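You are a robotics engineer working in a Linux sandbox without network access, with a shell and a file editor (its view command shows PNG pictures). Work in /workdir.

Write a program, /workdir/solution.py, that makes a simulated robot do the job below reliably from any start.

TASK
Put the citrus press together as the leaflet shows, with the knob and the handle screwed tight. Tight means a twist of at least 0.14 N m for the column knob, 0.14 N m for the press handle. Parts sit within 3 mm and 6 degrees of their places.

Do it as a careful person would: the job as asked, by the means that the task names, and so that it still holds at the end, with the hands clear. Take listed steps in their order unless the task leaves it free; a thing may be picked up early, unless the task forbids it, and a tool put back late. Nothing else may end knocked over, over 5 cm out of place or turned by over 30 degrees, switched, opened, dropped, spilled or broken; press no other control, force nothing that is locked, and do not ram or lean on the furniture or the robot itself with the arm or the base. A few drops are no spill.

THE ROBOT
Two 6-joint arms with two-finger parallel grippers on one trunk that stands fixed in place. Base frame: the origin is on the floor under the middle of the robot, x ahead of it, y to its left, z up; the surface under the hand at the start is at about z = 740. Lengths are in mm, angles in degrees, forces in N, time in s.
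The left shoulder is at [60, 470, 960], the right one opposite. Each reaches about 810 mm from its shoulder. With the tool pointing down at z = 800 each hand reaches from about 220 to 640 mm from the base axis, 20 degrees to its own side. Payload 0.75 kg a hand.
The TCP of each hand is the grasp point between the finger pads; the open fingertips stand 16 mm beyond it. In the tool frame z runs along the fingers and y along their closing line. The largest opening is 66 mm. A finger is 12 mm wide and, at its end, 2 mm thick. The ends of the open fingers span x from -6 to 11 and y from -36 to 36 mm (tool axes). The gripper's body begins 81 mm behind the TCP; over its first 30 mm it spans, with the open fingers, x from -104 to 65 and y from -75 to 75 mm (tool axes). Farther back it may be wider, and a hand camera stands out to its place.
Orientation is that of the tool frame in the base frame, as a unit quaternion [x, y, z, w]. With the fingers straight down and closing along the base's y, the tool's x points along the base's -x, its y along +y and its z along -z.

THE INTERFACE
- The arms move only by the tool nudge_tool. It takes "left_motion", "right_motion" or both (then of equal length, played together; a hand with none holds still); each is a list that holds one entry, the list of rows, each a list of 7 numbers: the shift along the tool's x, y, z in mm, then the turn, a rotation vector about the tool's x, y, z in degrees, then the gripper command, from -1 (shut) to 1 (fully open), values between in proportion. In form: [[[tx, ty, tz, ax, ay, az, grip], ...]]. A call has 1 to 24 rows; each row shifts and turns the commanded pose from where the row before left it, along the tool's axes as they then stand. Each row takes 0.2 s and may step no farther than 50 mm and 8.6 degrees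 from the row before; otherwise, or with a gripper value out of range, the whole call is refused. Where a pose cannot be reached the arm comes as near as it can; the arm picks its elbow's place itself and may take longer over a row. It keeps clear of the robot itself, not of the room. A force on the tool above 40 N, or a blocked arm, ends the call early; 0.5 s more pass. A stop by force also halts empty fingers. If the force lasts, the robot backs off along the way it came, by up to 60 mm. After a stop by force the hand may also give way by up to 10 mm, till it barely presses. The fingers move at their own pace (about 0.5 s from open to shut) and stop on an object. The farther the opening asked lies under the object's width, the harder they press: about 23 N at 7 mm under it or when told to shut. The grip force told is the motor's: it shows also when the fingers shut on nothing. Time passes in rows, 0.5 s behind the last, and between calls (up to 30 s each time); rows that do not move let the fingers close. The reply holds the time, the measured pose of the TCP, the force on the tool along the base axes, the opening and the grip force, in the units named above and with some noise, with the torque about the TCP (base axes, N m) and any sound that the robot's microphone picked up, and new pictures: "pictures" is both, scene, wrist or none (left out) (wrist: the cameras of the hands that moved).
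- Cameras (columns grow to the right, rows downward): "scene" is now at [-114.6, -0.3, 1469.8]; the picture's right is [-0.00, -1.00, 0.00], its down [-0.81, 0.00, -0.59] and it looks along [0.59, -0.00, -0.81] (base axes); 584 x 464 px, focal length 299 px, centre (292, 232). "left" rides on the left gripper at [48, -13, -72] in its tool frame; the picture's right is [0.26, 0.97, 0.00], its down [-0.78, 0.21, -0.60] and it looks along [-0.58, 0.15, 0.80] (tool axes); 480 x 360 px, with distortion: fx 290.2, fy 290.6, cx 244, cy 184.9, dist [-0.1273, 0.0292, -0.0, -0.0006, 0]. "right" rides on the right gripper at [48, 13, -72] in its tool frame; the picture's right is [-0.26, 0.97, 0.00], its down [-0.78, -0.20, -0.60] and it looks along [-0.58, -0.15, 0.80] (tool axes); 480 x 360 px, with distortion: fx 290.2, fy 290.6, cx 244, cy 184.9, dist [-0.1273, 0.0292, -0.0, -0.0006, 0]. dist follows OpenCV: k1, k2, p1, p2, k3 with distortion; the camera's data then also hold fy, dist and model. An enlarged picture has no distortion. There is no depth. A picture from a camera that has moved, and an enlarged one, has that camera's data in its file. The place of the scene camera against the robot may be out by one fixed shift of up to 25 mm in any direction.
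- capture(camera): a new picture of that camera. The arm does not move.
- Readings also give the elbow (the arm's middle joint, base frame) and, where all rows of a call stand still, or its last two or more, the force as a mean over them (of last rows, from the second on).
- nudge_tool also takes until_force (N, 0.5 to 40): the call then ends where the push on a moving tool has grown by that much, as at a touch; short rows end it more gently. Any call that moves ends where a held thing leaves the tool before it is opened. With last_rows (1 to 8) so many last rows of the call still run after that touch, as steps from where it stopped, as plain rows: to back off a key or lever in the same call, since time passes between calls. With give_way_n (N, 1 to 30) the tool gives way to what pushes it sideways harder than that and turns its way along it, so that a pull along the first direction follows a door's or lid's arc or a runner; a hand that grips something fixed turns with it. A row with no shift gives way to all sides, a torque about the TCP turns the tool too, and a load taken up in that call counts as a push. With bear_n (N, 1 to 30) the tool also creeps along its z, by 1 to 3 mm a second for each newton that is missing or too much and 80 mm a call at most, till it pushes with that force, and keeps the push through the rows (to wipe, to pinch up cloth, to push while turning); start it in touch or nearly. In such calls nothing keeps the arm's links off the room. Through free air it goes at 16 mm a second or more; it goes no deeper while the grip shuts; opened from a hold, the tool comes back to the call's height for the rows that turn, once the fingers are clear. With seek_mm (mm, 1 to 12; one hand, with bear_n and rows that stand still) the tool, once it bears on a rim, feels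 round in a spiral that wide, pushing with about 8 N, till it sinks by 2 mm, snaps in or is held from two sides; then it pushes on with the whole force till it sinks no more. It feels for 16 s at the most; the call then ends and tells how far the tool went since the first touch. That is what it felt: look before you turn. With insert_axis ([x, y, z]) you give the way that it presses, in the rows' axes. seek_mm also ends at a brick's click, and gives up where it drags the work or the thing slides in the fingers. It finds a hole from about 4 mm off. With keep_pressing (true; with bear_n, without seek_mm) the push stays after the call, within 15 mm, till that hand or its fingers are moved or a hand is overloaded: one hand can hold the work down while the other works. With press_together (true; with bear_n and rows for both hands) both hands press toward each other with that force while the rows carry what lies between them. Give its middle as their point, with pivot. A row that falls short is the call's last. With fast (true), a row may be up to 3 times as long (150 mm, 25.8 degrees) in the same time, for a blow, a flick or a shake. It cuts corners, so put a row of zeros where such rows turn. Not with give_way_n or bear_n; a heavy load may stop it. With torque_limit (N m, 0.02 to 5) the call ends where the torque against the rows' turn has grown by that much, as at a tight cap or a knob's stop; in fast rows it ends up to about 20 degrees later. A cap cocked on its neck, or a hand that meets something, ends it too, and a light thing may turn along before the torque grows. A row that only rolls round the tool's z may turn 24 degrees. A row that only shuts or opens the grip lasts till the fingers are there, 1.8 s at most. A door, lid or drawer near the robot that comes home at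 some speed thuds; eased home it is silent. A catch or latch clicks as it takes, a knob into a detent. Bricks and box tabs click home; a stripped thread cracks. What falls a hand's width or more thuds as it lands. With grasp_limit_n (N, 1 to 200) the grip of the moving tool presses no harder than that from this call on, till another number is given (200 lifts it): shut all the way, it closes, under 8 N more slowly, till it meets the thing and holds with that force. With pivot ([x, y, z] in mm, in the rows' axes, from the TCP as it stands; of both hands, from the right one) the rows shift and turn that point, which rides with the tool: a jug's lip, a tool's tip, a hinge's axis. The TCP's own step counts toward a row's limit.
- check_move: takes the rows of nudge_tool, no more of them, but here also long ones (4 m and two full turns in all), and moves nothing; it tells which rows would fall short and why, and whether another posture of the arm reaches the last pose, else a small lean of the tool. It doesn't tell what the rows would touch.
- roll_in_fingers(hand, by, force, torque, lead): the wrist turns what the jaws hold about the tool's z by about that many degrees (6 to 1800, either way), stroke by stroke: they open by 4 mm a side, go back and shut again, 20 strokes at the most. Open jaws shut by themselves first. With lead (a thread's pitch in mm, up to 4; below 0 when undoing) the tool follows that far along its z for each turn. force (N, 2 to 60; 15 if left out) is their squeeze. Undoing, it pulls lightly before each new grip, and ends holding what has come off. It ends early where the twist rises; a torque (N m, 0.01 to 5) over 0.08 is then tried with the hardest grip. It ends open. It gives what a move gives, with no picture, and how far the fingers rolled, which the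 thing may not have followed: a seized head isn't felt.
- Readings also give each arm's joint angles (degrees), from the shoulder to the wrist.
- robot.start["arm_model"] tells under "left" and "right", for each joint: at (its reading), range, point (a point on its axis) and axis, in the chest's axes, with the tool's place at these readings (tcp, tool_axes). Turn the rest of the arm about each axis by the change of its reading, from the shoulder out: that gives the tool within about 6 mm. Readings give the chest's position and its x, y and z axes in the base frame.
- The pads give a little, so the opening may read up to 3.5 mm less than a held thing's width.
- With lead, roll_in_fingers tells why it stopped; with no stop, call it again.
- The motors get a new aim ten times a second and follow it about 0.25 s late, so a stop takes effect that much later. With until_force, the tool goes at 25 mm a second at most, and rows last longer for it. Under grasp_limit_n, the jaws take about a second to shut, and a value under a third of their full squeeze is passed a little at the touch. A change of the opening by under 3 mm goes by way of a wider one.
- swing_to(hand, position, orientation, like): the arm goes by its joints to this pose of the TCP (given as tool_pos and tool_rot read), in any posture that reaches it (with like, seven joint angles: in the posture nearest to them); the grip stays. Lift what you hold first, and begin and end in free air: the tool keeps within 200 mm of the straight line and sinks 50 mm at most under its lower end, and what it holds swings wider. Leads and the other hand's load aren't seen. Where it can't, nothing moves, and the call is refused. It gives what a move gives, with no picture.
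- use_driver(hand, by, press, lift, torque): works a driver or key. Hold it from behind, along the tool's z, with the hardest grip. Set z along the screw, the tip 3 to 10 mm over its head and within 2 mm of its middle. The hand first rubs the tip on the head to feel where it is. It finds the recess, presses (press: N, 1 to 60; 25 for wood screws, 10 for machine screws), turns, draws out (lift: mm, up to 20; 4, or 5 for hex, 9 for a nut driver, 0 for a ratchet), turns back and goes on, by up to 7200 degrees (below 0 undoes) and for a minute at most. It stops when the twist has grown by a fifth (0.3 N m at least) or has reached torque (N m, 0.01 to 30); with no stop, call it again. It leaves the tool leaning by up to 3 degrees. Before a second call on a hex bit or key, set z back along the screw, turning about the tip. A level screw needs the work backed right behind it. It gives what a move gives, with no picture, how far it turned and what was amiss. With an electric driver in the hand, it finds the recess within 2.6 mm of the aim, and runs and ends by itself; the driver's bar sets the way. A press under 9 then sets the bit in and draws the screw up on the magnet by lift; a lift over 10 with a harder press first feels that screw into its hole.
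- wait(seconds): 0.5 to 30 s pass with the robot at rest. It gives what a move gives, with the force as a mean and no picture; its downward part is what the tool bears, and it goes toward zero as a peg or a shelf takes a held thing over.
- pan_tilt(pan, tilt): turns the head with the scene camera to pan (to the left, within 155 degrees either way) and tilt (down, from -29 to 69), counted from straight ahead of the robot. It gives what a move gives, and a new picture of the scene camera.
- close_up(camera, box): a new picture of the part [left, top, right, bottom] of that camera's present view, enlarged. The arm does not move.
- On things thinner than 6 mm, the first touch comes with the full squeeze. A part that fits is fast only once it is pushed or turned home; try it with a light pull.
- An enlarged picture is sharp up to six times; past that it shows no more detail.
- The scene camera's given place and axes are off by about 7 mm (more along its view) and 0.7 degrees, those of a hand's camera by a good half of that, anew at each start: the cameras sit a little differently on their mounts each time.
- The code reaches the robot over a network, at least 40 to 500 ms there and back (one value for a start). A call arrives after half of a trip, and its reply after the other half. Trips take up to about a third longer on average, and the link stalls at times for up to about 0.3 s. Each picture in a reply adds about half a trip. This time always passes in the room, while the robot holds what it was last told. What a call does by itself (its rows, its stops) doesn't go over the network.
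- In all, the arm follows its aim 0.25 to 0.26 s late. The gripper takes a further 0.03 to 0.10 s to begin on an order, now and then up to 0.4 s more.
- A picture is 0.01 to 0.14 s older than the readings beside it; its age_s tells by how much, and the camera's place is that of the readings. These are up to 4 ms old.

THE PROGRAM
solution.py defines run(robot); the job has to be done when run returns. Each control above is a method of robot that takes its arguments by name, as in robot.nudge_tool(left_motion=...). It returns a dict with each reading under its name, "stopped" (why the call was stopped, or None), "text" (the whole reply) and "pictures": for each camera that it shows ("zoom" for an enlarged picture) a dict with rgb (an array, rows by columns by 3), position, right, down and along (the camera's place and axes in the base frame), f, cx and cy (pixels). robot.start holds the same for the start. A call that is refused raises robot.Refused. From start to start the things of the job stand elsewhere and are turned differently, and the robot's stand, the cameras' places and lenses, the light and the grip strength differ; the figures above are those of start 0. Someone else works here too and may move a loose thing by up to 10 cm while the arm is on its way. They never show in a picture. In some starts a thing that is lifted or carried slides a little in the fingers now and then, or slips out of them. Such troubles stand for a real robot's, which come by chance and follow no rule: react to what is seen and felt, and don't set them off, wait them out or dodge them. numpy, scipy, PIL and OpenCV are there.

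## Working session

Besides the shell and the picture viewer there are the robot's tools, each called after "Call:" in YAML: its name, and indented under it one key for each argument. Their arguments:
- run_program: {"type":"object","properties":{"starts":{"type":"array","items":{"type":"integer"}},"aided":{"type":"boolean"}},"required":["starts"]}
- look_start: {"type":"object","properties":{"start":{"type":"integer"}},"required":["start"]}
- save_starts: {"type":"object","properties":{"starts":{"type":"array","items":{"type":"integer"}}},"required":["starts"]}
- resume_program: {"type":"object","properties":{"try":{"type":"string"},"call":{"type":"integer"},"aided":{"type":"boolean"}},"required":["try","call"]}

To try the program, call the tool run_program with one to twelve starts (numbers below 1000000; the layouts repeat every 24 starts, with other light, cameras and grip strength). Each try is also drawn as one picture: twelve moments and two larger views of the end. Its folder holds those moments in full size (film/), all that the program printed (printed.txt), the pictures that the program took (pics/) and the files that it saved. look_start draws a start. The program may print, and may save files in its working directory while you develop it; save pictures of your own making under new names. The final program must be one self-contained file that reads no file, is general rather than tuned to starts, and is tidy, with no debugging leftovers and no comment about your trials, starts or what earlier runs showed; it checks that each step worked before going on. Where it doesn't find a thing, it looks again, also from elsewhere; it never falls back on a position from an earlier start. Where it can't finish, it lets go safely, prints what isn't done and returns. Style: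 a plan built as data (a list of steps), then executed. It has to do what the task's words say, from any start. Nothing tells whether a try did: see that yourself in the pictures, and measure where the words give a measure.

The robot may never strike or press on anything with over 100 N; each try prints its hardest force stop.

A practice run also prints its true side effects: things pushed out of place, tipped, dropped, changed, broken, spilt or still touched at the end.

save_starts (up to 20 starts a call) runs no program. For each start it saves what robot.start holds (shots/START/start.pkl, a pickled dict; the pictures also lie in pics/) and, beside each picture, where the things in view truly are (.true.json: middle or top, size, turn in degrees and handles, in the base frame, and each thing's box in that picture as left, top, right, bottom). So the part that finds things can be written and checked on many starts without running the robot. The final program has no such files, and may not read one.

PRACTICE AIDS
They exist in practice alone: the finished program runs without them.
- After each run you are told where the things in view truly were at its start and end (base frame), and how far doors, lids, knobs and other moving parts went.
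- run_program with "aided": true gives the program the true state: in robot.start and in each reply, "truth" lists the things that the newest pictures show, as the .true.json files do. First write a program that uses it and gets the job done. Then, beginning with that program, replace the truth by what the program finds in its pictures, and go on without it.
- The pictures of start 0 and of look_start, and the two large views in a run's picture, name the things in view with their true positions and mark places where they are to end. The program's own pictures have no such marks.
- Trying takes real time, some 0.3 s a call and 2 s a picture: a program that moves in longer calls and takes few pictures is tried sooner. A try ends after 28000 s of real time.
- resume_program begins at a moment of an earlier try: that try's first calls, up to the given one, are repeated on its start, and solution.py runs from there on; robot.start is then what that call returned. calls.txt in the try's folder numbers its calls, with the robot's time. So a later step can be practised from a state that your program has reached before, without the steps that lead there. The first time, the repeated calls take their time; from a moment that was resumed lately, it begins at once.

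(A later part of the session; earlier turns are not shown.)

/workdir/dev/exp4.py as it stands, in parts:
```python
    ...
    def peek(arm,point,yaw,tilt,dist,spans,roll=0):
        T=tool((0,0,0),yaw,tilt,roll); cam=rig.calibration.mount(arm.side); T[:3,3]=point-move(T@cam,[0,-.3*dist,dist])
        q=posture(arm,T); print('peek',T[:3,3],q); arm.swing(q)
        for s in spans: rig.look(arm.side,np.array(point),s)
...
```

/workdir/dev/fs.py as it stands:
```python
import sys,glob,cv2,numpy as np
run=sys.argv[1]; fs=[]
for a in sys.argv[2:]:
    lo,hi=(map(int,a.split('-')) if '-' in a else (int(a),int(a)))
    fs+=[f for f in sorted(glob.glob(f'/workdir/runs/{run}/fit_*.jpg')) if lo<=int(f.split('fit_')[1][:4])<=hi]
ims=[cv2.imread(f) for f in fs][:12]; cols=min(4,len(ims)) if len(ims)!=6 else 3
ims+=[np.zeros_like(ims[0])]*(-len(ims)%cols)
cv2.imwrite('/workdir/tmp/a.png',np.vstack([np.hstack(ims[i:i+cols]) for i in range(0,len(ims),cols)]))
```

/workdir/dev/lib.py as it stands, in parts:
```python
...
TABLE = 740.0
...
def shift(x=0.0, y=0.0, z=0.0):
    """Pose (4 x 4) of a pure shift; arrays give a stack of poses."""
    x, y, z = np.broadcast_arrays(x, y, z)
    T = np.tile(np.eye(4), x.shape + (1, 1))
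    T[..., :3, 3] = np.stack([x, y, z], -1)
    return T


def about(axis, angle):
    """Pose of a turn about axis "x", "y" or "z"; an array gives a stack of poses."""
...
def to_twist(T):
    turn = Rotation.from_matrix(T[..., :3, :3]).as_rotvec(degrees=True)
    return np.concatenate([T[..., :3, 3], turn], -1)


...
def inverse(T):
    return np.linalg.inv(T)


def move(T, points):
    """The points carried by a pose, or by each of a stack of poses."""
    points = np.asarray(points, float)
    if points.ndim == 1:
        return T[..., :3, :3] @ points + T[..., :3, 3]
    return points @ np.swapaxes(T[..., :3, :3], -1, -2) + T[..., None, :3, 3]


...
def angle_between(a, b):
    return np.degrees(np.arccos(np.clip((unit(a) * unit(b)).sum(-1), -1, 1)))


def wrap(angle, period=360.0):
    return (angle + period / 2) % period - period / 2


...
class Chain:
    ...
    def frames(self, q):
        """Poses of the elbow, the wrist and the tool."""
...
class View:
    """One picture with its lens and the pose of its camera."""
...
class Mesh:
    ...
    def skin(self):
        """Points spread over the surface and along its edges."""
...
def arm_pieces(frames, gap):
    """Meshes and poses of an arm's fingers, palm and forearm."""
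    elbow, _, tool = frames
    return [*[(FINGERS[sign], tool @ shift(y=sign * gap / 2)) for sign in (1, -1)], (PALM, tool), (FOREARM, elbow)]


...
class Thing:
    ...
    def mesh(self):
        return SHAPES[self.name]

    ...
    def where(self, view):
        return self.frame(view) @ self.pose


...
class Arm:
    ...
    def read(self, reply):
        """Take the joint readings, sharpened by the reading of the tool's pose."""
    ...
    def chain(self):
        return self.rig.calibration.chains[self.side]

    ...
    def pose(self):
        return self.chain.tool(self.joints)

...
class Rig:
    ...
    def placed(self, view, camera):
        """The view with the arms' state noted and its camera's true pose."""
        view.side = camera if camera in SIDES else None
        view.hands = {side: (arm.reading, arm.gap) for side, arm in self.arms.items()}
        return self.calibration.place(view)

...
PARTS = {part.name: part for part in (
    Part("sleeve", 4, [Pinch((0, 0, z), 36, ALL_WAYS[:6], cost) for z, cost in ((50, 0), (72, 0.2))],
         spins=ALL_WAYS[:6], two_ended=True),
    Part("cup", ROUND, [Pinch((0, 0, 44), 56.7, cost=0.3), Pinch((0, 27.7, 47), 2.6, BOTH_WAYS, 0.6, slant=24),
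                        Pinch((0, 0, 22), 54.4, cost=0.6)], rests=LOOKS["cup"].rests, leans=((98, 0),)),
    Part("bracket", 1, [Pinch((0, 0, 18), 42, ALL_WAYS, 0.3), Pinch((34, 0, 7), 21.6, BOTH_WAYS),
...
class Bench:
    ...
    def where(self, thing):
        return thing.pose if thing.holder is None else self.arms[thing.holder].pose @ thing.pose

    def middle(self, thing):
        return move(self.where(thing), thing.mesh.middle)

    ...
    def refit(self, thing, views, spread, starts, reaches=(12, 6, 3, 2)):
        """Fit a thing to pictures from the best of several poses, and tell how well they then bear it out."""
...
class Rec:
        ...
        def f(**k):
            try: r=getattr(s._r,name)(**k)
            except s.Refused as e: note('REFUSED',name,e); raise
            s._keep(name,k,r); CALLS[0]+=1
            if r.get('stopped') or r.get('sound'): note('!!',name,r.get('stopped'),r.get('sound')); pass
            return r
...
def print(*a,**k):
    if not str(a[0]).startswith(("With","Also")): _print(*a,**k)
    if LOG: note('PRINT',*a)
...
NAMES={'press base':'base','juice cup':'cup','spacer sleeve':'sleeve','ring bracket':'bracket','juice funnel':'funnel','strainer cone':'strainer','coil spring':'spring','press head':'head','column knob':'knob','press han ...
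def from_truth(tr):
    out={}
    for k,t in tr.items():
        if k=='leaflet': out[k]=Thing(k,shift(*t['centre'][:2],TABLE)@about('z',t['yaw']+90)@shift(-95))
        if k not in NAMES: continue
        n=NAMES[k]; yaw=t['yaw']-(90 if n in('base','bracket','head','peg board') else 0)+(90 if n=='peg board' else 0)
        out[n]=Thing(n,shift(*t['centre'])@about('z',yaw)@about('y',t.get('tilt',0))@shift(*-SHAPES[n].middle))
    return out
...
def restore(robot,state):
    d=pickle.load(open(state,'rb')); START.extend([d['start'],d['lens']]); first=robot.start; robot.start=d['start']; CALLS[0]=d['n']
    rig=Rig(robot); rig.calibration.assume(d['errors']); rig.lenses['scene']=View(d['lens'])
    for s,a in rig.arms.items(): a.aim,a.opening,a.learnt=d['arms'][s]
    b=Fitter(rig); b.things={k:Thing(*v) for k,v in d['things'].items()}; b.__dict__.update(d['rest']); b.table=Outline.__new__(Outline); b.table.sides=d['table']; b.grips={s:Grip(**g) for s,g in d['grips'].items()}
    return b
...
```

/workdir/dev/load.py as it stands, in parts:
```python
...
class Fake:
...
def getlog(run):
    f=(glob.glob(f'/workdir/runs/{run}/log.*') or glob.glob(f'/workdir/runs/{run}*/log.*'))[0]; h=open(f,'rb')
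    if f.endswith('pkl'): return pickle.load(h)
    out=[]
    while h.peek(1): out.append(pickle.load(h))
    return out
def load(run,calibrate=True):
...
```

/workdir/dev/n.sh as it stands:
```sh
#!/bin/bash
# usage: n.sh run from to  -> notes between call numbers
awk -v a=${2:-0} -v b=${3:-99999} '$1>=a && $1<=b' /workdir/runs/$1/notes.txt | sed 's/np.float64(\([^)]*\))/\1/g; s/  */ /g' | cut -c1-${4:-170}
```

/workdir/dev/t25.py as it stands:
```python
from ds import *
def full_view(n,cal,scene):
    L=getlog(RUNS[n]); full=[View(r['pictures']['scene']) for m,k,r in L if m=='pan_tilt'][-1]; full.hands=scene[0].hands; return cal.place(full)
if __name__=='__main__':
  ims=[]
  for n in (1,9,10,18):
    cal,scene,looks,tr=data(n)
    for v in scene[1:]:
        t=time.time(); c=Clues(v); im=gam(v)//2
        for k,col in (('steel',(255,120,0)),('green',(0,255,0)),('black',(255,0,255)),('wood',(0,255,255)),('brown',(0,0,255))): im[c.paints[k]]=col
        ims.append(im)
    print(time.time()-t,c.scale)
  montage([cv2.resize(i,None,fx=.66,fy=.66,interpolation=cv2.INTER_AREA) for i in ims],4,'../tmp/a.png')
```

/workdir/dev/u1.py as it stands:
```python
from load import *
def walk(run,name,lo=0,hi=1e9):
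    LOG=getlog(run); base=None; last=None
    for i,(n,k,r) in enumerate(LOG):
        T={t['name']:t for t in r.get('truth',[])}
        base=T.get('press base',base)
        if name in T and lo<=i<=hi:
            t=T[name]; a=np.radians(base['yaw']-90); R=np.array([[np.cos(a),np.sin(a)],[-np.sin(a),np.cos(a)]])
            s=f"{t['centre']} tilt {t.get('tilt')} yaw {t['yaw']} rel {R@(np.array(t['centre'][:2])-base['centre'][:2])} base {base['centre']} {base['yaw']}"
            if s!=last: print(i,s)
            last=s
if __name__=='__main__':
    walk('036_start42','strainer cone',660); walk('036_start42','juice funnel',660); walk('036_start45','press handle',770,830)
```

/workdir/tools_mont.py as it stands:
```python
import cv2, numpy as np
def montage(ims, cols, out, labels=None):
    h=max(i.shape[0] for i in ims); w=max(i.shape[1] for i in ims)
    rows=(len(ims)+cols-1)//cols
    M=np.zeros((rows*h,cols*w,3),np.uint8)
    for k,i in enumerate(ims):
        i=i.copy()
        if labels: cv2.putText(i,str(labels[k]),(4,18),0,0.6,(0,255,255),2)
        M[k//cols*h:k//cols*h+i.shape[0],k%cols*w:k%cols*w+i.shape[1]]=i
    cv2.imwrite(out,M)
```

```bash
cd /workdir/dev && cat > u2.py <<'E'
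from load import *
import lib,u1
run='036_start42'
u1.walk(run,'press head',800,831)
LOG=getlog(run); b=restore(Fake(LOG[0][2]),f'/workdir/runs/{run}/state_spring_on.pkl'); rig=b.rig
a=rig.arms['left']
for i,(n,k,r) in enumerate(LOG):
    if 'left_tool_pos' in r:
        for x in rig.arms.values(): x.read(r)
        if 808<=i<=822:
            print(i,n,len(k.get('left_motion',[[]])[0]),r['t'],a.pose[:3,3],a.joints,r['left_wrist_force'],r['left_finger_gap'],r.get('sound'))
            if i in(818,819,820): print(np.array(k.get('left_motion',[[]])[0]))
print(b.things['base'].pose)
E
python3 u2.py
```

```text
800 [595.0, 479.0, 768.0] tilt 0 yaw -93.0 rel [-150.47 -373.58] base [394.0, 130.0, 874.0] -98.0
811 [592.0, 480.0, 788.0] tilt 1 yaw -93.0 rel [-147.36 -374.15] base [394.0, 130.0, 874.0] -98.0
812 [592.0, 478.0, 817.0] tilt 1 yaw -93.0 rel [-147.64 -372.17] base [394.0, 130.0, 874.0] -98.0
817 [575.0, 297.0, 879.0] tilt 6 yaw -111.0 rel [-156.   -190.57] base [394.0, 130.0, 874.0] -98.0
818 [534.0, 354.0, 841.0] tilt 25 yaw -102.0 rel [-107.46 -241.3 ] base [394.0, 130.0, 874.0] -98.0
819 [408.0, 140.0, 1033.0] tilt 3 yaw -96.0 rel [-12.91 -15.95] base [393.0, 126.0, 875.0] -98.0
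820 [398.0, 130.0, 1042.0] tilt 2 yaw -97.0 rel [-3.96 -0.56] base [394.0, 130.0, 874.0] -98.0
821 [398.0, 130.0, 1043.0] tilt 1 yaw -97.0 rel [-3.96 -0.56] base [394.0, 130.0, 874.0] -98.0
824 [398.0, 130.0, 1044.0] tilt 1 yaw -98.0 rel [-3.96 -0.56] base [394.0, 130.0, 874.0] -98.0
825 [398.0, 130.0, 1045.0] tilt 1 yaw -98.0 rel [-3.96 -0.56] base [394.0, 130.0, 874.0] -98.0
826 [397.0, 130.0, 1045.0] tilt 1 yaw -98.0 rel [-2.97 -0.42] base [394.0, 130.0, 874.0] -98.0
831 [397.0, 130.0, 1030.0] tilt 1 yaw -98.0 rel [-2.97 -0.42] base [394.0, 130.0, 874.0] -98.0
808 nudge_tool 7 1401.3 [595.23 480.66 779.3 ] [ -2.85  39.75 115.64  -7.86 -35.57   3.38] [-2.6, 0.5, -1.5] 42.1 None
809 nudge_tool 5 1403.1 [596.1  480.63 780.86] [ -2.85  39.68 115.61  -7.84 -35.82   3.32] [2.8, -0.2, -2.0] 42.1 None
810 nudge_tool 1 1404.7 [596.08 480.34 780.86] [ -2.82  39.65 115.6   -7.86 -35.71   3.39] [-2.1, 0.4, 0.2] 23.7 None
811 nudge_tool 8 1407.0 [592.85 480.8  800.78] [ -2.82  35.54 116.97  -8.32 -32.05   4.14] [0.3, -1.3, -6.7] 23.7 None
812 nudge_tool 9 1409.5 [593.09 479.88 829.36] [ -2.88  30.78 117.76 -10.15 -28.35   5.91] [4.0, 0.3, -7.3] 23.7 None
813 nudge_tool 1 1410.4 [593.07 479.88 829.38] [ -2.88  30.78 117.76 -10.15 -28.34   5.91] [3.5, -0.3, -6.4] 23.7 None
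814 wait 0 1411.6 [592.98 479.99 829.47] [ -2.89  30.75 117.78 -10.15 -28.31   5.91] [3.6, 0.9, -7.5] 23.7 None
817 nudge_tool 9 1415.9 [576.66 295.8  890.82] [ 16.32  22.16 113.25 -28.06 -13.41  28.39] [-0.3, 0.6, -12.4] 23.7 None
818 swing_to 0 1417.3 [538.63 351.77 848.52] [ 16.34  20.66 113.08 -28.78  12.8   28.98] [1.8, 1.9, -11.1] 23.7 None
[]
819 nudge_tool 12 1420.6 [ 408.4   140.28 1046.11] [ 60.64   3.98 106.53 -66.34  50.9   89.12] [9.6, -2.0, -6.3] 23.7 None
[[  9.2   -0.54   6.8    0.03   1.24   0.13  -1.  ]
 [ -7.9  -24.98 -16.23  -0.58   0.52   1.4   -1.  ]
 [ -8.38 -22.38 -18.49  -1.1   -0.09   1.14  -1.  ]
 [ -9.11 -19.77 -20.81  -1.49  -0.76   0.8   -1.  ]
 [-10.04 -17.18 -23.09  -1.74  -1.47   0.37  -1.  ]
 [-10.12 -14.52 -24.65  -1.9   -1.99  -0.17  -1.  ]
 [-10.45 -12.93 -27.04  -1.96  -2.59  -0.83  -1.  ]
 [ -8.08 -20.37 -23.81   0.75  -3.08  -1.46  -1.  ]
 [ -8.16 -19.81 -24.64   1.06  -3.23  -1.78  -1.  ]
 [ -8.32 -19.32 -25.36   1.4   -3.32  -2.12  -1.  ]
 [ -8.54 -18.93 -25.96   1.76  -3.36  -2.48  -1.  ]
 [  7.   -24.79 -12.71   4.16  -0.55  -1.78  -1.  ]]
820 swing_to 0 1421.6 [ 398.95  130.99 1055.02] [ 62.09   2.87 106.57 -66.48  50.26  89.8 ] [4.5, -8.2, -5.5] 23.7 None
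[]
821 wait 0 1422.8 [ 398.67  130.7  1055.3 ] [ 62.12   2.83 106.56 -66.44  50.21  89.85] [4.7, -8.0, -6.0] 23.7 None
[[ -0.99  -0.13   0.   445.03]
 [  0.13  -0.99  -0.   124.92]
 [  0.     0.     1.   739.44]
 [  0.     0.     0.     1.  ]]
```

```bash
cd /workdir/dev && cat > u3.py <<'E'
# unintended movements of things, from the truth of aided runs
from load import *
import re
def scan(run):
    notes=[l for l in open(f'/workdir/runs/{run}/notes.txt')]
    part={}; cur=None; inj=[]
    for l in notes:
        w=l.split()
        if len(w)>3 and w[0].isdigit():
            if w[2]=='PLAN': part[int(w[0])]=w[3]
            if w[2]=='INJECT': inj.append(int(w[0]))
    last={}; f=open(f'/workdir/runs/{run}/log.stream','rb'); i=-1; prev=None; ev=[]
    while f.peek(1):
        try: n,k,r=pickle.load(f)
        except Exception: break
        i+=1; cur=part.get(i,cur); out=[]
        for t in r.get('truth',[]):
            nm=NAMES.get(t['name'],t['name']); c=np.array(t['centre'])
            if nm in last and nm!=cur:
                d=c-last[nm][0]; dy=wrap(t['yaw']-last[nm][1])
                if np.linalg.norm(d)>1.8 or (nm in('base','peg board','leaflet') and abs(dy)>1.5): out.append(f'{nm}{d.astype(int).tolist()}')
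            last[nm]=(c,t['yaw'])
        if out and not any(-3<=i-j<=8 for j in inj):
            m=k.get('left_motion',k.get('right_motion',[[]]))[0]
            ev.append(f"  {i} {cur} {n} rows {len(m)} far {sum(np.linalg.norm(x[:3]) for x in m):.0f} "+' '.join(out[:3]))
    print(run); print('\n'.join(ev[:int(os.environ.get('N',14))]))
for run in sys.argv[1:]:
    for d in sorted(glob.glob(f'/workdir/runs/{run}*')):
        if os.path.exists(d+'/log.stream'): scan(os.path.basename(d))
E
python3 u3.py 036; ls ../runs/*/log.stream | cut -d/ -f3 | cut -c1-3 | uniq -c
```

```text
      1 027
      1 030
     12 032
     12 036Traceback (most recent call last):
  File "/workdir/dev/u3.py", line 29, in <module>
    if os.path.exists(d+'/log.stream'): scan(os.path.basename(d))
                                        ~~~~^^^^^^^^^^^^^^^^^^^^^
  File "/workdir/dev/u3.py", line 22, in scan
    last[nm]=(c,t['yaw'])
                ~^^^^^^^
KeyError: 'yaw'
```

```bash
cd /workdir/dev && sed -i "s/t\['yaw'\]/t.get('yaw',0)/g" u3.py && python3 u3.py 036
```

```text
036_start24

036_start25
  737 spring nudge_tool rows 9 far 74 funnel[0, 0, 2]
  1045 knob nudge_tool rows 1 far 0 handle[-23, 2, -36]
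036_start27

036_start29

036_start31

036_start32

036_start33
  437 funnel nudge_tool rows 1 far 0 drying ring[-2, 0, 0]
036_start35
  835 knob nudge_tool rows 8 far 54 handle[-4, 1, 0]
  841 knob nudge_tool rows 17 far 240 handle[3, -1, 0]
036_start39
  899 strainer nudge_tool rows 8 far 47 handle[-1, -2, 0]
  905 strainer nudge_tool rows 22 far 236 handle[1, 2, 0]
036_start41

036_start42
  739 spring nudge_tool rows 9 far 64 funnel[0, 0, 2]
  819 head nudge_tool rows 12 far 355 base[-1, -4, 1] cup[0, -2, 2] sleeve[-1, -2, 1]
  820 head swing_to rows 0 far 0 base[1, 4, -1] cup[0, 2, -2] sleeve[1, 2, -1]
036_start45
```

```bash
cd /workdir && dev/n.sh 036_start25 1005 1060 160; echo; dev/n.sh 036_start35 810 842 160; echo;  dev/n.sh 036_start39 880 906 160
```

```text
1005 1503s base 0.62 [ 0.1 0. 0. -0. -0. -0. ]
1005 1503s survey leaf62 base72 peg 77 dryi58 hand86 missing [] cpu 136 real 1797
1012 1514s refit knob [11, 12, 12, 12, 12] like 6/10
1012 1514s PRINT With the knob: the knob is not at its place.
1012 1514s trace see_at_place < fit_part < do
1021 1524s base 0.62 [ 0. 0. 0. -0. -0. 0.]
1021 1524s doubt knob 0.45 0.45 [0. 0. 0.]
1021 1524s survey leaf62 base72 peg 77 dryi58 hand86 knob45T71 missing [] cpu 140 real 1821
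1027 1535s refit knob [36] like 39/18
1027 1535s again knob 0.64
1027 1535s refit knob [37, 73] like 61/58
1029 1540s PLAN knob R84w24 R84w32 7.6 [ -1.5 45.1 79.5 -162.1 -60.1 -42.8]
1039 1568s refit knob [62] like 37/65
1039 1568s approach moved [-0.4 -0.1 0.8]
1044 1577s at grip [ 1.7 -0.9 -3.4 0.1 0.4 -0. ]
1045 1578s gap 23.1 23.6
1046 1581s slide [ 0.5 0. -0.3]
1047 1583s slide [-1.4 0.5 -0.8]
1051 1585s refit knob [60] like 48/65
1051 1585s in hand [-0. -0.3 -0.7 -0.5 0.4 0.6]
1051 1585s bring [ 39. 29.6 110.1 -14.1 32.9 49.6] [ 39. 22.2 109. -11.6 41.2 46.6]
1059 1604s refit knob [52] like 52/42
1059 1604s in hand [-0.1 0. 0. -0.3 0.1 0. ]

811 1304s base 0.61 [-0. -0.1 0. -0. -0. -0. ]
811 1304s doubt knob 0.46 0.42 [-8.4 0.2 -0. ]
811 1304s survey leaf65 base70 peg 80 dryi93 hand89 knob46T75 missing [] cpu 210 real 1706
817 1312s refit knob [32] like 30/13
817 1312s again knob 0.56
817 1312s refit knob [32, 54] like 50/55
819 1317s PLAN knob R78w32 0.6 [ 14.3 42.1 83.8 0.9 55.9 -151.9]
827 1332s refit knob [50] like 46/43
827 1332s approach moved [ 0.2 -0.2 0.6]
833 1343s at grip [ 0.3 0.8 -0.2 -0.2 0. -0. ]
834 1344s gap 32.5 32.5
835 1346s slide [-1. -0.2 -0.2]
836 1349s slide [-1.3 0. 0.5]
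840 1350s refit knob [47] like 46/26
840 1350s refit knob [47, 46, 46, 47, 46, 46, 12, 48, 47] like 28/20
840 1350s in hand [-0.1 1. -1.3 -0.4 0.3 -0. ]
840 1350s bring [41.3 38.9 68.5 94.3 33.3 76.7] [41.3 37.5 66.5 89.2 33.2 82.8]

885 1280s refit strainer [69] like 60/71
885 1280s again strainer 0.7
885 1280s refit strainer [69, 70] like 60/74
887 1286s PLAN strainer R90w3 3.1 [ 51.9 54.9 73.1 -64.8 74.7 -119.6]
894 1305s refit strainer [54] like 52/32
894 1305s approach moved [-1. 0.2 1. ]
897 1311s at grip [-0.5 -0.2 0.2 -0.2 0. -0.2]
898 1312s gap 1.0 2.6
899 1314s slide [ 0.8 0.1 -1. ]
900 1317s slide [ 0.9 1. -0.6]
904 1319s refit strainer [50] like 48/23
904 1319s refit strainer [48, 21, 31, 39, 29, 42, 48, 48, 50] like 49/26
904 1319s in hand [ 0.9 0.7 0.3 0.1 -0.1 -0.2]
904 1319s bring [ 9.9 36. 100.3 27.1 81.4 116.3] [ 9.9 29. 99.8 26.8 88.1 119.7]
```

```bash
cd /workdir/dev && cat > u4.py <<'E'
from load import *
import lib
def go(run,lo,hi,side,what='handle'):
    b=None; f=open(f'/workdir/runs/{run}/log.stream','rb'); i=-1
    while f.peek(1) and i<hi:
        n,k,r=pickle.load(f); i+=1
        if b is None: b=restore(Fake(r),f'/workdir/runs/{run}/state_bracket_on.pkl'); a=b.rig.arms[side]; t=b.things[what]; tree=cKDTree(move(t.pose,t.mesh.skin)); print(run,t.pose[:3,3])
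        if 'left_tool_pos' in r and i>=lo:
            a.read(r); tr=[(x['centre'],x.get('tilt')) for x in r.get('truth',[]) if NAMES.get(x['name'])==what]
            ds=[]
            for m,p in arm_pieces(a.chain.frames(a.joints),a.gap):
                d=tree.query(move(p,m.skin))[0]; ds.append(f'{d.min():.1f}'+(f'{m.skin[d.argmin()].round()}' if d.min()<12 else ''))
            print(i,n,a.gap,*ds,tr)
go('036_start25',1036,1047,'right'); go('036_start35',828,837,'right'); go('036_start39',894,901,'right')
E
python3 u4.py
```

```text
036_start25 [ 538.17 -464.18  740.  ]
1036 swing_to 49.7 10.7[-11.   2. -14.] 20.7 48.2 134.2 [([543.0, -463.0, 789.0], 0)]
1037 wait 49.7 10.2[-11.   2. -14.] 20.8 47.1 133.1 [([543.0, -463.0, 789.0], 0)]
1040 nudge_tool 49.7 5.4[-14.   3. -21.] 22.7 24.4 110.0 [([543.0, -463.0, 789.0], 0)]
1041 nudge_tool 49.7 3.7[-18.   4. -32.] 25.2 10.1[-14.  -7. -79.] 94.1 [([544.0, -463.0, 789.0], 1)]
1042 nudge_tool 49.7 4.3[-20.   4. -38.] 25.0 9.5[-14.  -7. -79.] 93.0 [([544.0, -463.0, 789.0], 1)]
1043 nudge_tool 49.7 4.0[-20.   4. -38.] 25.0 9.4[-14.  -7. -79.] 93.0 [([544.0, -463.0, 789.0], 0)]
1044 nudge_tool 49.7 3.5[-20.   4. -38.] 25.5 9.8[-14.  -7. -79.] 93.1 [([544.0, -463.0, 789.0], 0)]
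1045 nudge_tool 23.1 0.7[-16.   4. -27.] 12.0 9.4[-14.  -7. -79.] 93.0 [([521.0, -461.0, 753.0], 90)]
1046 nudge_tool 23.1 0.8[-14.   4. -31.] 16.7 34.7 118.5 [([521.0, -462.0, 753.0], 89)]
1047 nudge_tool 23.1 4.1[-14.  10. -22.] 26.2 57.4 144.1 [([521.0, -462.0, 753.0], 89)]
036_start35 [ 496.23 -343.92  740.01]
828 nudge_tool 51.9 15.7 22.1 33.4 119.0 [([503.0, -346.0, 789.0], 0)]
829 nudge_tool 51.9 14.8 22.9 33.8 119.3 [([503.0, -346.0, 789.0], 0)]
830 nudge_tool 51.9 16.2 21.8 14.1 97.9 [([503.0, -346.0, 789.0], 0)]
831 nudge_tool 51.9 14.4 24.1 18.0 100.5 [([503.0, -346.0, 789.0], 0)]
832 nudge_tool 51.9 14.7 23.7 17.5 100.3 [([503.0, -346.0, 789.0], 0)]
833 nudge_tool 51.9 15.9 22.3 16.0 99.4 [([503.0, -346.0, 789.0], 0)]
834 nudge_tool 32.5 6.3[-26.   6. -50.] 12.8 16.3 99.6 [([502.0, -346.0, 789.0], 0)]
835 nudge_tool 32.5 8.1[-20.   4. -38.] 12.9 39.4 125.5 [([498.0, -345.0, 789.0], 4)]
836 nudge_tool 32.5 12.2 15.6 66.6 152.4 [([499.0, -345.0, 789.0], 4)]
837 nudge_tool 32.5 12.2 15.6 66.6 152.4 [([499.0, -345.0, 789.0], 4)]
036_start39 [ 499.95 -226.25  751.51]
895 nudge_tool 22.5 27.9 42.6 88.7 179.3 [([496.0, -235.0, 801.0], 0)]
896 nudge_tool 22.5 18.1 34.1 65.8 157.4 [([496.0, -235.0, 801.0], 0)]
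897 nudge_tool 22.5 18.5 34.4 66.1 157.6 [([496.0, -235.0, 801.0], 0)]
898 nudge_tool 1.0 25.0 26.9 66.1 157.6 [([496.0, -235.0, 801.0], 0)]
899 nudge_tool 1.0 24.7 26.7 79.5 166.9 [([495.0, -237.0, 801.0], 3)]
900 nudge_tool 1.0 26.6 27.5 96.9 180.0 [([496.0, -236.0, 801.0], 2)]
901 nudge_tool 1.0 26.5 27.4 97.0 180.2 [([496.0, -237.0, 801.0], 2)]
```

```bash
cd /workdir && dev/n.sh 036_start39 1213 1310 160 | head -40; cd dev; python3 -c "
import u1; u1.walk('036_start39','press head',1205,1300)"; cd ..; ls runs/036_start39/pics | tail -3; python3 dev/fs.py 036_start39 1234-1308
```

```text
1213 1848s INJECT head ['travel', 'play', 'send', 'call'] 17 18 [ 29.4 -316.9 157.4] [493. 395.2 897.5] 0.0
1213 1848s PRINT With the head: the left arm stopped: injected drop.
1213 1848s trace send < play < travel < travel < bring < mount < fit_part < do
1220 1855s PRINT Also, the head is not in the hand.
1227 1862s base 0.6 [-0. -0. 0. 0. -0. 0.]
1227 1862s survey leaf64 base71 peg 77 dryi58 knob70 hand83 missing [] cpu 189 real 2206
1233 1870s refit head [15, 15, 11, 12, 13] like 12/16
1233 1870s PRINT With the head: the head is not at its place.
1233 1870s trace see_at_place < fit_part < do
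1241 1879s base 0.58 [-0. 0.1 0. -0. -0. -0.1]
1241 1879s survey leaf64 base71 peg 77 dryi58 knob70 hand83 missing ['head'] cpu 194 real 2224
1247 1892s askew head 0.29 [446.6 463.4 765. ] like 25/27
1255 1928s search head 380 0 0.0
1261 1941s search head 580 0 0.0
1266 1947s search head 380 -200 0.0
1271 1952s search head 580 -200 0.0
1278 1966s search head 380 200 0.0
1283 1973s search head 580 200 0.0
1291 1989s search head 380 -400 0.0
1296 1995s search head 580 -400 0.0
1303 2008s search head 380 400 0.29
1308 2016s search head 580 400 0.0
1308 2016s PRINT With the head: the head is nowhere to be seen.
1308 2016s trace locate < fit_part < do
1205 [393.0, 499.0, 793.0] tilt 0 yaw -169.0 rel [  68. -421.] base [461.0, 78.0, 874.0] -90.0
1206 [391.0, 498.0, 821.0] tilt 0 yaw -169.0 rel [  70. -420.] base [461.0, 78.0, 874.0] -90.0
1208 [391.0, 499.0, 821.0] tilt 0 yaw -169.0 rel [  70. -421.] base [461.0, 78.0, 874.0] -90.0
1211 [472.0, 381.0, 885.0] tilt 37 yaw -141.0 rel [ -11. -303.] base [461.0, 78.0, 874.0] -90.0
1212 [446.0, 466.0, 765.0] tilt 174 yaw -24.0 rel [  15. -388.] base [461.0, 78.0, 874.0] -90.0
991_zoom.png
999_right.json
999_right.png
```

View /workdir/tmp/a.png

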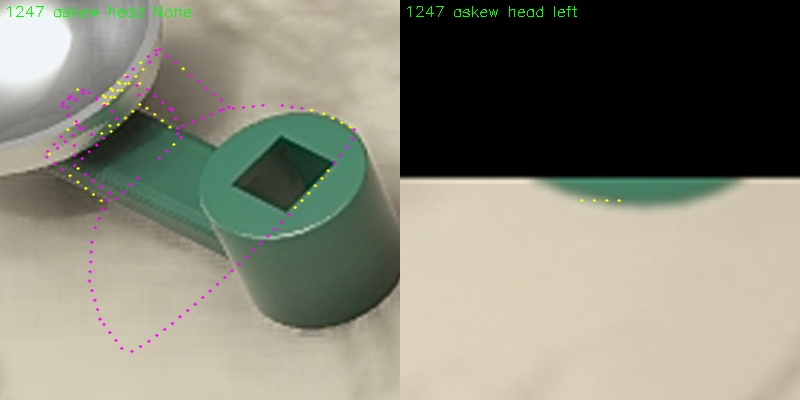

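```bash
cd /workdir/dev && cat slips.py; cat > u5.py <<'E'
import glob,re,numpy as np
n=0
for f in sorted(glob.glob('/workdir/runs/0[23]*/notes.txt')):
    L=open(f).read().splitlines(); run=f.split('/')[3]; n+=1
    for i,l in enumerate(L):
        if ' in hand [' in l:
            v=np.array(re.findall(r'[-\d.]+',l.split('in hand')[1]),float)
            if len(v)==6 and (np.abs(v[:3]).max()>6 or np.abs(v[3:]).max()>7):
                prev=L[i-1].split(); nxt=L[i+1] if i+1<len(L) else ''
                if prev[3] in('spring','sleeve') and np.abs(v[3:]).max()>35: continue
                print(run,l.split()[0],prev[3],v,L[i-1].split('like')[-1],'|',' '.join(nxt.split()[2:12])[:50])
        elif ('not in the hand' in l or 'slid in' in l or 'keeps sliding' in l) and not any('INJECT' in x for x in L[max(0,i-4):i]):
            if 'slid in' not in l or 'in hand' not in L[i-1]: print(run,l[:80])
print(n)
E
python3 u5.py; cat allp.sh mc.py
```

```text
import sys,glob,pickle,re,numpy as np
def stream(p):
    f=open(p,'rb')
    while True:
        try: yield pickle.load(f)
        except Exception: return
for d in sorted(sum([glob.glob(f'runs/{r}_start*') for r in sys.argv[1:]],[])):
    try: notes=open(d+'/notes.txt').read()
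    except: continue
    if 'left the tool' not in notes: continue
    grip={}; prev=None
    for i,(n,k,r) in enumerate(stream(d+'/log.stream')):
        if n=='nudge_tool':
            s='left' if 'left_motion' in k else 'right'; rows=k[s+'_motion'][0]
            if len(rows)==1 and rows[0][6]==-1 and k.get('grasp_limit_n') and (s not in grip): grip[s]=(i,r['t'],np.array(r[s+'_tool_pos']))
            if rows[0][6]>-1: grip.pop(s,None)
        st=r.get('stopped') or ''
        if 'left the tool' in st:
            s='left' if 'left hand' in st else 'right'
            g=grip.get(s,(0,0,np.zeros(3))); p=np.array(r[s+'_tool_pos'])
            part=re.search(rf'^{i} \d+s PRINT With the (\w+)',notes,re.M)
            print(d[5:],i,part and part[1],n,'calls since grip',i-g[0],f"t {r['t']-g[1]:.0f}",'at',p.round(),'moved',(p-g[2]).round(),st[:18],r.get('sound'))
021_start5 318 549s PRINT With the funnel: the funnel is not in the hand.
021_start5 348 608s PRINT With the funnel: the funnel is not in the hand.
025_start5 275 bracket [ 0.8  0.9  1.6 -3.8 -8.4  2. ]  30/67 | PRINT With the bracket: the hand has no room to
025_start9 808 knob [  4.4   2.3  -1.1   3.1 -12.8  -0.5]  31/33 | base 0.6 [-0.4 -0. 0. 0. -0. 0. ]
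030_start14 197 441s PRINT Also, the sleeve is not in the hand.
030_start14 386 sleeve [ 4.3  1.   3.4 10.2 -0.   4.7]  55/53 | bring [ 58. 51.4 81.8 -77.5 68.4 129.4] [ 58.2
030_start14 765 1259s PRINT Also, the spring is not in the hand.
030_start4 508 spring [  1.4  -0.5  -1.1  -3.4 -15.1  -0.9]  41/0 | bring [ 51.5 34.3 77. -28.1 28.4 41.5] [ 51.5
030_start6 712 knob [-0.7  0.4 -3.3 -0.4 -9.9 -0.7]  24/21 | bring [41.2 36.5 55.4 2.8 37.6 -3.1] [41.1 36.5 51
030_start6 719 knob [ 0.1 -1.4  2.9 -0.4  8.8  0.2]  48/0 | bring [ 46.4 33.7 64.8 -35.3 28.1 41.8] [ 46.4
030_start7 510 925s PRINT Also, the strainer is not in the hand.
031_start11 493 spring [ -0.1   0.7  -0.9 -28.7  -1.1 -32.3]  49/0 | bring [ 37.5 29.7 84.8 28.5 29.6 -40.6] [ 37.4
031_start11 566 1044s PRINT Also, the head is not in the hand.
031_start17 135 290s PRINT Also, the sleeve is not in the hand.
031_start17 363 682s PRINT Also, the bracket is not in the hand.
031_start17 790 1421s PRINT Also, the spring is not in the hand.
031_start23 285 540s PRINT Also, the bracket is not in the hand.
031_start23 662 head [ 1.   0.3  4.2 -1.6 -8.1  0.5]  12/27 | bring [ -18.4 34.6 107.3 27.1 71.7 -154.7] [ -18.4
031_start7 494 spring [  0.2   0.6  -0.6 -30.8  -0.1 -33.3]  40/57 | bring [ 37. 29. 85.3 35.5 31.4 -51. ] [
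031_start9 450 990s PRINT Also, the strainer is not in the hand.
031_start9 548 spring [ 0.3  1.1 -1.1  6.1 -0.4  7.4]  44/35 | bring [ 42.2 26.3 88.1 -24.3 34.6 38.7] [ 42.3
033_start50 279 647s PRINT Also, the bracket is not in the hand.
033_start50 867 handle [ 1.8  0.6  9.4 -0.2 14.3 -1.6]  64/64 | PRINT With the handle: the handle slid in the fing
033_start54 676 spring [11.7  0.   7.3  2.   0.3  1. ]  48/43 | base 0.62 [-0. 0. 0.1 -0.1 -0. -0. ]
033_start58 476 959s PRINT Also, the strainer is not in the hand.
033_start60 722 head [-1.2 -0.7  1.2  0.  10.   0.2]  34/33 | bring [ 39.6 32.5 102.9 -21.4 62.7 142.7] [ 39.7
033_start61 513 spring [21.5  0.4 17.7 -0.8  0.7 -0.3]  38/17 | base 0.69 [ 0.1 0. 0. 0. -0. 0. ]
033_start64 654 1526s PRINT Also, the bracket is not in the hand.
033_start64 1090 2350s PRINT With the head: the head slid in the fingers.
033_start64 1134 2441s PRINT With the head: the head slid in the fingers.
033_start64 1177 2516s PRINT Also, the head is not in the hand.
033_start64 1310 head [-3.6  4.1 -6.4 -2.8 -8.6 -1.8]  16/46 | bring [ 36.3 33.6 132.7 3.8 -45.9 -0.5] [ 36.3
033_start67 573 1179s PRINT Also, the spring is not in the hand.
033_start68 918 1581s PRINT Also, the knob is not in the hand.
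033_start69 649 head [-13.4  -0.8  11.6  -0.5  -0.7   0.4]  47/38 | !! nudge_tool stopped in row 16 (left hand): the h
033_start69 658 1241s PRINT Also, the head is not in the hand.
034_start31 358 743s PRINT Also, the bracket is not in the hand.
034_start31 940 1869s PRINT Also, the handle is not in the hand.
034_start33 515 bracket [ 1.5 -0.6  1.  -1.7 -8.  -1.5]  30/43 | bring [ 51.5 37.1 83.3 -55.6 52.5 97.7] [ 51.5
034_start33 814 1745s PRINT Also, the head is not in the hand.
034_start36 283 bracket [  3.7  -1.7  -5.1   4.3 -19.8   3.3]  9/27 | PRINT With the bracket: the bracket slid in the fi
034_start36 914 handle [ 10.9   0.5   1.4   1.6 -12.7  -0.4]  54/38 | bring [55.4 36. 44.6 4.4 58.2 -4.3] [55.4 38.1 36.
034_start39 647 bracket [-6.8  0.2  9.9 -0.3 -7.4 -0.6]  28/33 | bring [ 52. 39.4 75.7 -42. 57.7 -91.5] [ 52.
034_start39 654 bracket [ 5.4  0.  -6.6 -0.2  7.2  1.5]  14/20 | bring [ 50.1 40.5 72.5 -32.7 58.9 -97.5] [ 50.
034_start45 325 639s PRINT Also, the bracket is not in the hand.
036_start24 168 sleeve [24.8  1.2  9.4  2.7 -8.7 -3.9]  21/0 | PRINT With the sleeve: the sleeve slid in the fing
036_start25 138 251s PRINT Also, the sleeve is not in the hand.
036_start25 195 sleeve [  3.   -0.8  -4.1  -3.  -24.2   0.5]  47/14 | PRINT With the sleeve: the hand has no room to
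036_start29 131 sleeve [13.  -0.3  9.7 -0.1  0.3 -0.5]  26/55 | PRINT With the sleeve: the sleeve slid in the fing
036_start29 402 800s PRINT Also, the bracket is not in the hand.
036_start32 810 spring [ 1.  -1.3 -0.4 28.3  0.4 32.2]  49/52 | bring [ 38.7 28.6 86.2 37.9 33. -55.4] [ 38.8
036_start35 624 spring [ -1.4   1.2   1.  -29.1  -0.2 -32.6]  44/0 | bring [ 37.1 29.1 85.6 30.3 29.2 -43.3] [ 37.
036_start39 282 sleeve [  1.1   0.1  -0.9 -11.3   2.4  -2.2]  15/66 | bring [ 23.7 58.3 78.5 -78.8 -61.8 44.4] [ 23.7
036_start45 799 handle [ 29.1   0.9   6.9  -1.1 -11.    2.7]  38/14 | PRINT With the handle: the handle slid in the fing
88
export OMP_NUM_THREADS=1 OPENBLAS_NUM_THREADS=1; (python3 plan1.py 0 1 2 3 4 5 6 7 8 9 10 11 > ../tmp/a.txt 2>&1 & python3 plan1.py 12 13 14 15 16 17 18 19 20 21 23 > ../tmp/b.txt 2>&1; wait); cat ../tmp/a.txt ../tmp/b.txt
"""planner coverage: mc.py mode seed n   (mode: moved | fallen)"""
from t25 import *
import lib
def d(h): T=h.grip.pose; return f'{h.side[0].upper()}{angle_between(T[:3,2],np.array([0,0,-1.])):.0f}w{h.grip.width:.0f}'
CACHE={}
def layout(n):
    if n not in CACHE:
        f=f'../tmp/lay{n}.pkl'
        if not os.path.exists(f):
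            cal,scene,looks,tr=data(n); st={k:v for k,v in getlog(RUNS[n])[0][2].items()}; pickle.dump((st,cal.errors,table_outline(scene).sides),open(f,'wb'))
        CACHE[n]=pickle.load(open(f,'rb'))
    st,err,sides=CACHE[n]; rig=Rig(Fake(st)); rig.calibration.assume(err); b=Fitter(rig); b.table=Outline.__new__(Outline); b.table.sides=sides
    for a in b.arms.values(): a.reading=PARK-a.offsets
    b.park=lambda *a:None
    b.things={k:Thing(k,p) for k,p in pickle.load(open(f'../tmp/found{n}.pkl','rb')).items()}
    if n==18: b.things['knob'].pose=shift(395,-163,TABLE)@SHAPES['knob'].resting(180)
    return b
def case(mode,seed):
    rng=np.random.default_rng(seed); n=rng.choice([k for k in range(24) if k!=22]); b=layout(n); k=seed%9; step=PLAN[k]
    for s in PLAN[:k]: b.things[s.part].pose=b.place(s)
    th=b.things[step.part]; mid=b.middle(th); tree=cKDTree(np.concatenate([move(t.pose,t.mesh.skin) for t in b.others(step.part)]))
    for _ in range(500):
        a=rng.uniform(0,360); r=rng.uniform(30,100) if mode=='moved' else rng.uniform(0,110)
        rests=LOOKS[step.part].rests; rest=rests[rng.integers(len(rests))]
        at=shift(*mid[:2]+r*np.array([np.cos(np.radians(a)),np.sin(np.radians(a))]),TABLE)
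        if mode=='moved':
            pose=at@about('z',rng.uniform(-20,20))@shift(-mid[0],-mid[1],-move(th.pose,th.mesh.hull)[:,2].min())@th.pose
            if step.part=='funnel' and th.pose[2,2]>.99: pose=at@about('z',rng.uniform(0,360))@th.mesh.resting(37)
        else: pose=at@about('z',rng.uniform(0,360))@th.mesh.resting(*rest)
        P=move(pose,th.mesh.skin)
        if tree.query(P)[0].min()>(15 if mode=='moved' else 3) and b.table.margin(P).min()>0 and all(Outline(move(t.pose,t.mesh.hull)).margin(move(pose,th.mesh.middle))<0 for t in b.others(step.part)): break
    else: return None
    th.pose=pose; return n,b,step
if __name__=='__main__':
    mode=sys.argv[1]; seeds=range(*map(int,sys.argv[2].split(':'))) if ':' in sys.argv[2] else map(int,sys.argv[2].split(','))
    for seed in seeds:
        c=case(mode,seed)
        if not c: continue
        n,b,step=c; th=b.things[step.part]; t=time.time(); got=[]
        lib.note_plan=lambda step,holds,cost: got.append(','.join(d(h) for h in holds[::2])+f' {cost:.1f}')
        try: b.plan(step)
        except Trouble: got.append('NONE')
        print(mode,seed,'L',n,step.part,b.middle(th)[:2].round(0),'T%.0f'%angle_between(th.pose[:3,2],np.array([0,0,1.])),got[0],f'{time.time()-t:.0f}s',flush=True)
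```

```bash
cd /workdir/dev && mkdir -p /workdir/tmp/base && cp *.py /workdir/tmp/base/ && export OMP_NUM_THREADS=1 OPENBLAS_NUM_THREADS=1 && (nohup python3 mc.py fallen 0:225 > ../tmp/mc_base.txt 2>&1 &) ; cat > u6.py <<'E'
from load import *
import lib
def bench_at(run,call,state):
    f=open(f'/workdir/runs/{run}/log.stream','rb'); i=-1; b=None; views=[]; tr={}; first={}; poses={}
    while i<call:
        n,k,r=pickle.load(f); i+=1
        if b is None: b=restore(Fake(r),f'/workdir/runs/{run}/state_{state}.pkl'); rig=b.rig
        if 'left_tool_pos' in r:
            for a in rig.arms.values(): a.read(r)
            poses[i]={s:a.pose for s,a in rig.arms.items()}
        for t in r.get('truth',[]): tr[NAMES.get(t['name'])]=t
        if i>call-2:
            for cam,p in r.get('pictures',{}).items(): views.append(rig.placed(View(p),k['camera']))
    return b,views,tr,poses
CASES=[('036_start45',799,'knob_on','handle','right',793),('036_start24',168,'start','sleeve',None,None),('036_start25',195,'start','sleeve',None,None),('036_start29',131,'start','sleeve',None,None)]
if __name__=='__main__':
    run,call,state,name,side,gripped=CASES[0]
    b,views,tr,poses=bench_at(run,call,state); print(tr[name],[v.side for v in views])
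    th=b.things[name]; th.pose=shift(544,-360,TABLE); before=inverse(poses[gripped][side])@th.pose; th.holder=side; arm=b.arms[side]
    res=[]
    for sink in range(0,60,14):
        row=[]
        for sw in range(-48,49,12):
            p=about('y',sw)@inverse(arm.pose)@shift(z=-sink)@arm.pose@before; t=time.time()
            s=b.refit(th,views,(3,3,4,5),[p],(16,8,4,2)); W=b.where(th); res.append((s,th.pose,b.middle(th),angle_between(W[:3,2],np.array([0,0,1.])))); row.append(f'{s:.2f}')
        print(sink,*row,round(time.time()-t,2))
    for s,p,m,t in sorted(res,key=lambda r:-r[0])[:6]: print(round(s,2),m,round(t),to_twist(p@inverse(before)))
E
python3 u6.py
```

```text
{'name': 'press handle', 'centre': [543.0, -359.0, 815.0], 'size': [27.0, 27.0, 98.0], 'yaw': 31.0, 'tilt': 26, 'foot_top_z': [764.0, 866.0]} ['right', None]
0 0.14 0.15 0.13 0.12 0.25 0.30 0.14 0.23 0.19 0.04
14 0.15 0.14 0.16 0.38 0.25 0.29 0.24 0.27 0.34 0.04
28 0.21 0.22 0.23 0.64 0.31 0.39 0.43 0.34 0.31 0.04
42 0.17 0.26 0.22 0.36 0.26 0.29 0.40 0.32 0.26 0.04
56 0.20 0.29 0.20 0.29 0.22 0.26 0.34 0.31 0.24 0.05
0.64 [ 539.66 -359.39  814.31] 26 [ 32.22   1.23   5.77  -0.6  -25.73   0.69]
0.43 [ 520.02 -364.19  814.92] 17 [34.32  1.72 -8.81  0.35 17.11  2.48]
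0.4 [ 516.85 -364.76  803.2 ] 20 [46.13  2.09 -6.66  0.36 19.6   2.25]
0.39 [ 526.37 -362.68  812.91] 3 [35.01  1.39 -3.9  -1.84  2.7   1.25]
0.38 [ 535.72 -359.68  824.68] 20 [ 23.32   1.79  -1.64  -0.08 -19.78   3.44]
0.36 [ 544.31 -357.37  801.81] 22 [ 41.05   1.82  15.58  -1.2  -22.07   1.6 ]
```

```bash
cd /workdir/dev && cat replay.py dry.py ed.py | head -90; cat ../tmp/mc_base.txt | wc -l
```

```text
"""replay a run with its own solution.py up to a call and pickle the bench state: replay.py RUN CALL"""
import sys,pickle,importlib.util,os
run,N=sys.argv[1],int(sys.argv[2]); d=f'/workdir/runs/{run}'
spec=importlib.util.spec_from_file_location('sol',d+'/solution.py'); S=importlib.util.module_from_spec(spec); sys.modules['sol']=S; spec.loader.exec_module(S)
from load import getlog
L=getlog(run)
class Stop(BaseException): pass
class R:
    class Refused(Exception): pass
    start=L[0][2]; i=0
    def __getattr__(s,name):
        def f(**k):
            if s.i>=N: raise Stop
            s.i+=1; assert L[s.i][0]==name,(s.i,name,L[s.i][0]); return L[s.i][2]
        return f
os.system('rm -rf /workdir/tmp/rep'); os.makedirs('/workdir/tmp/rep'); os.chdir('/workdir/tmp/rep')
B=[]; init=S.Fitter.__init__
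def keep(s,rig): init(s,rig); B.append(s)
S.Fitter.__init__=keep
rec=S.Rec(R()); S.START.append(rec.start)
try: S._run(rec)
except Stop: pass
os.chdir(d); S.note_state(B[0],f'c{N}'); print('saved',f'c{N}')
"""run the present solution.py against a log till the calls part ways"""
import sys,importlib.util,os
spec=importlib.util.spec_from_file_location('sol','/workdir/solution.py'); S=importlib.util.module_from_spec(spec); sys.modules['sol']=S; spec.loader.exec_module(S)
from load import getlog
L=getlog(sys.argv[1]); N=int(sys.argv[2])
class Stop(BaseException): pass
class R:
    class Refused(Exception): pass
    start=L[0][2]; i=0
    def __getattr__(s,name):
        def f(**k):
            if s.i>=N or s.i+1>=len(L) or L[s.i+1][0]!=name: print('parted at',s.i,name); raise Stop
            s.i+=1; return L[s.i][2]
        return f
os.system('rm -rf /workdir/tmp/rep'); os.makedirs('/workdir/tmp/rep'); os.chdir('/workdir/tmp/rep')
try: S.run(R())
except Stop: pass
import glob
def sub(f,a,b):
    f=glob.glob(f'/workdir/src/{f}*')[0]; s=open(f).read(); assert s.count(a)==1,(f,a,s.count(a)); open(f,'w').write(s.replace(a,b))
def between(f,a,z,b):
    f=glob.glob(f'/workdir/src/{f}*')[0]; s=open(f).read(); assert s.count(a)==1,(f,a,s.count(a)); i=s.index(a); j=s.index(z,i+1) if z else len(s); open(f,'w').write(s[:i]+b+s[j:])
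13
```

```bash
cd /workdir/dev && export OMP_NUM_THREADS=1 OPENBLAS_NUM_THREADS=1 && cat > u7.py <<'E'
# collect in-hand views with their true in-hand poses
from load import *
import lib
out=[]
for d in sorted(glob.glob('/workdir/runs/036_start*')):
    run=os.path.basename(d); L=open(d+'/notes.txt').read().splitlines()
    want={int(l.split()[0]):L[i-1].split()[3] for i,l in enumerate(L) if ' in hand [' in l}
    f=open(d+'/log.stream','rb'); i=-1; b=None; pics=[]; tr={}
    while f.peek(1):
        n,k,r=pickle.load(f); i+=1
        if b is None: b=restore(Fake(r),d+'/state_start.pkl'); rig=b.rig
        if 'left_tool_pos' in r:
            for a in rig.arms.values(): a.read(r)
        for t in r.get('truth',[]): tr[t['name']]=t
        if i in want or i+1 in want:
            for cam,p in r.get('pictures',{}).items(): pics.append((p,k['camera']))
        if i in want:
            name=want[i]; pics=pics[-2:]; side=pics[0][1]; T=from_truth(tr); t=[x for k,x in tr.items() if NAMES.get(k)==name][0]
            if t.get('tilt',0)<8 and side!='scene':
                views=[rig.placed(View(p),c) for p,c in pics]; th=T[name]; th.pose=inverse(rig.arms[side].pose)@th.pose; th.holder=side; b.things=T
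                spins=[0] if name in('head','bracket') else PARTS[name].spins
                st=[inverse(rig.arms[side].pose)@shift(*dd)@rig.arms[side].pose@th.pose@about('z',s) for s in spins for dd in ([0,0,0],[-5,0,0],[5,0,0])]
                s=b.refit(th,views,(3,3,3,3),st,(12,8,4,2))
                out.append(dict(run=run,call=i,name=name,side=side,pics=pics,pose=th.pose,score=s,arms={s:(a.reading,a.gap) for s,a in rig.arms.items()},things={k:x.pose for k,x in T.items() if k!=name}))
                print(run,i,name,round(s,2),b.middle(th)-t['centre'],flush=True)
pickle.dump(out,open('../tmp/inhand.pkl','wb'))
E
timeout 550 python3 u7.py > ../tmp/u7.txt; wc -l ../tmp/u7.txt; awk '{n[$3]++; s[$3]+=$4; if($4<0.4) l[$3]++} END{for(k in n) print k,n[k],s[k]/n[k],l[k]}' ../tmp/u7.txt; awk '$4<0.36' ../tmp/u7.txt; ls -la ../tmp/inhand.pkl
```

```text
212 ../tmp/u7.txt
funnel 20 0.583 1
strainer 25 0.5932 
knob 18 0.554444 
cup 25 0.608 1
spring 20 0.4725 2
bracket 39 0.622051 1
handle 12 0.6375 1
head 21 0.456667 3
sleeve 32 0.6275 1
036_start29 174 sleeve 0.2 [ 4.21 -3.66 -1.21]
036_start29 315 cup 0.3 [-3.02 -6.3   0.89]
036_start29 558 funnel 0.23 [-2.72  0.72 -0.81]
036_start29 697 spring 0.33 [ 2.12 -7.3  -0.22]
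036_start29 824 head 0.34 [ 4.83 -4.68 -1.02]
036_start29 831 head 0.16 [-0.02 -3.17 -0.28]
036_start29 978 handle 0.34 [ 3.69 -4.49 -2.65]
-rw-r--r-- 1 agent agent 304285750 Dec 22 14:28 ../tmp/inhand.pkl
```

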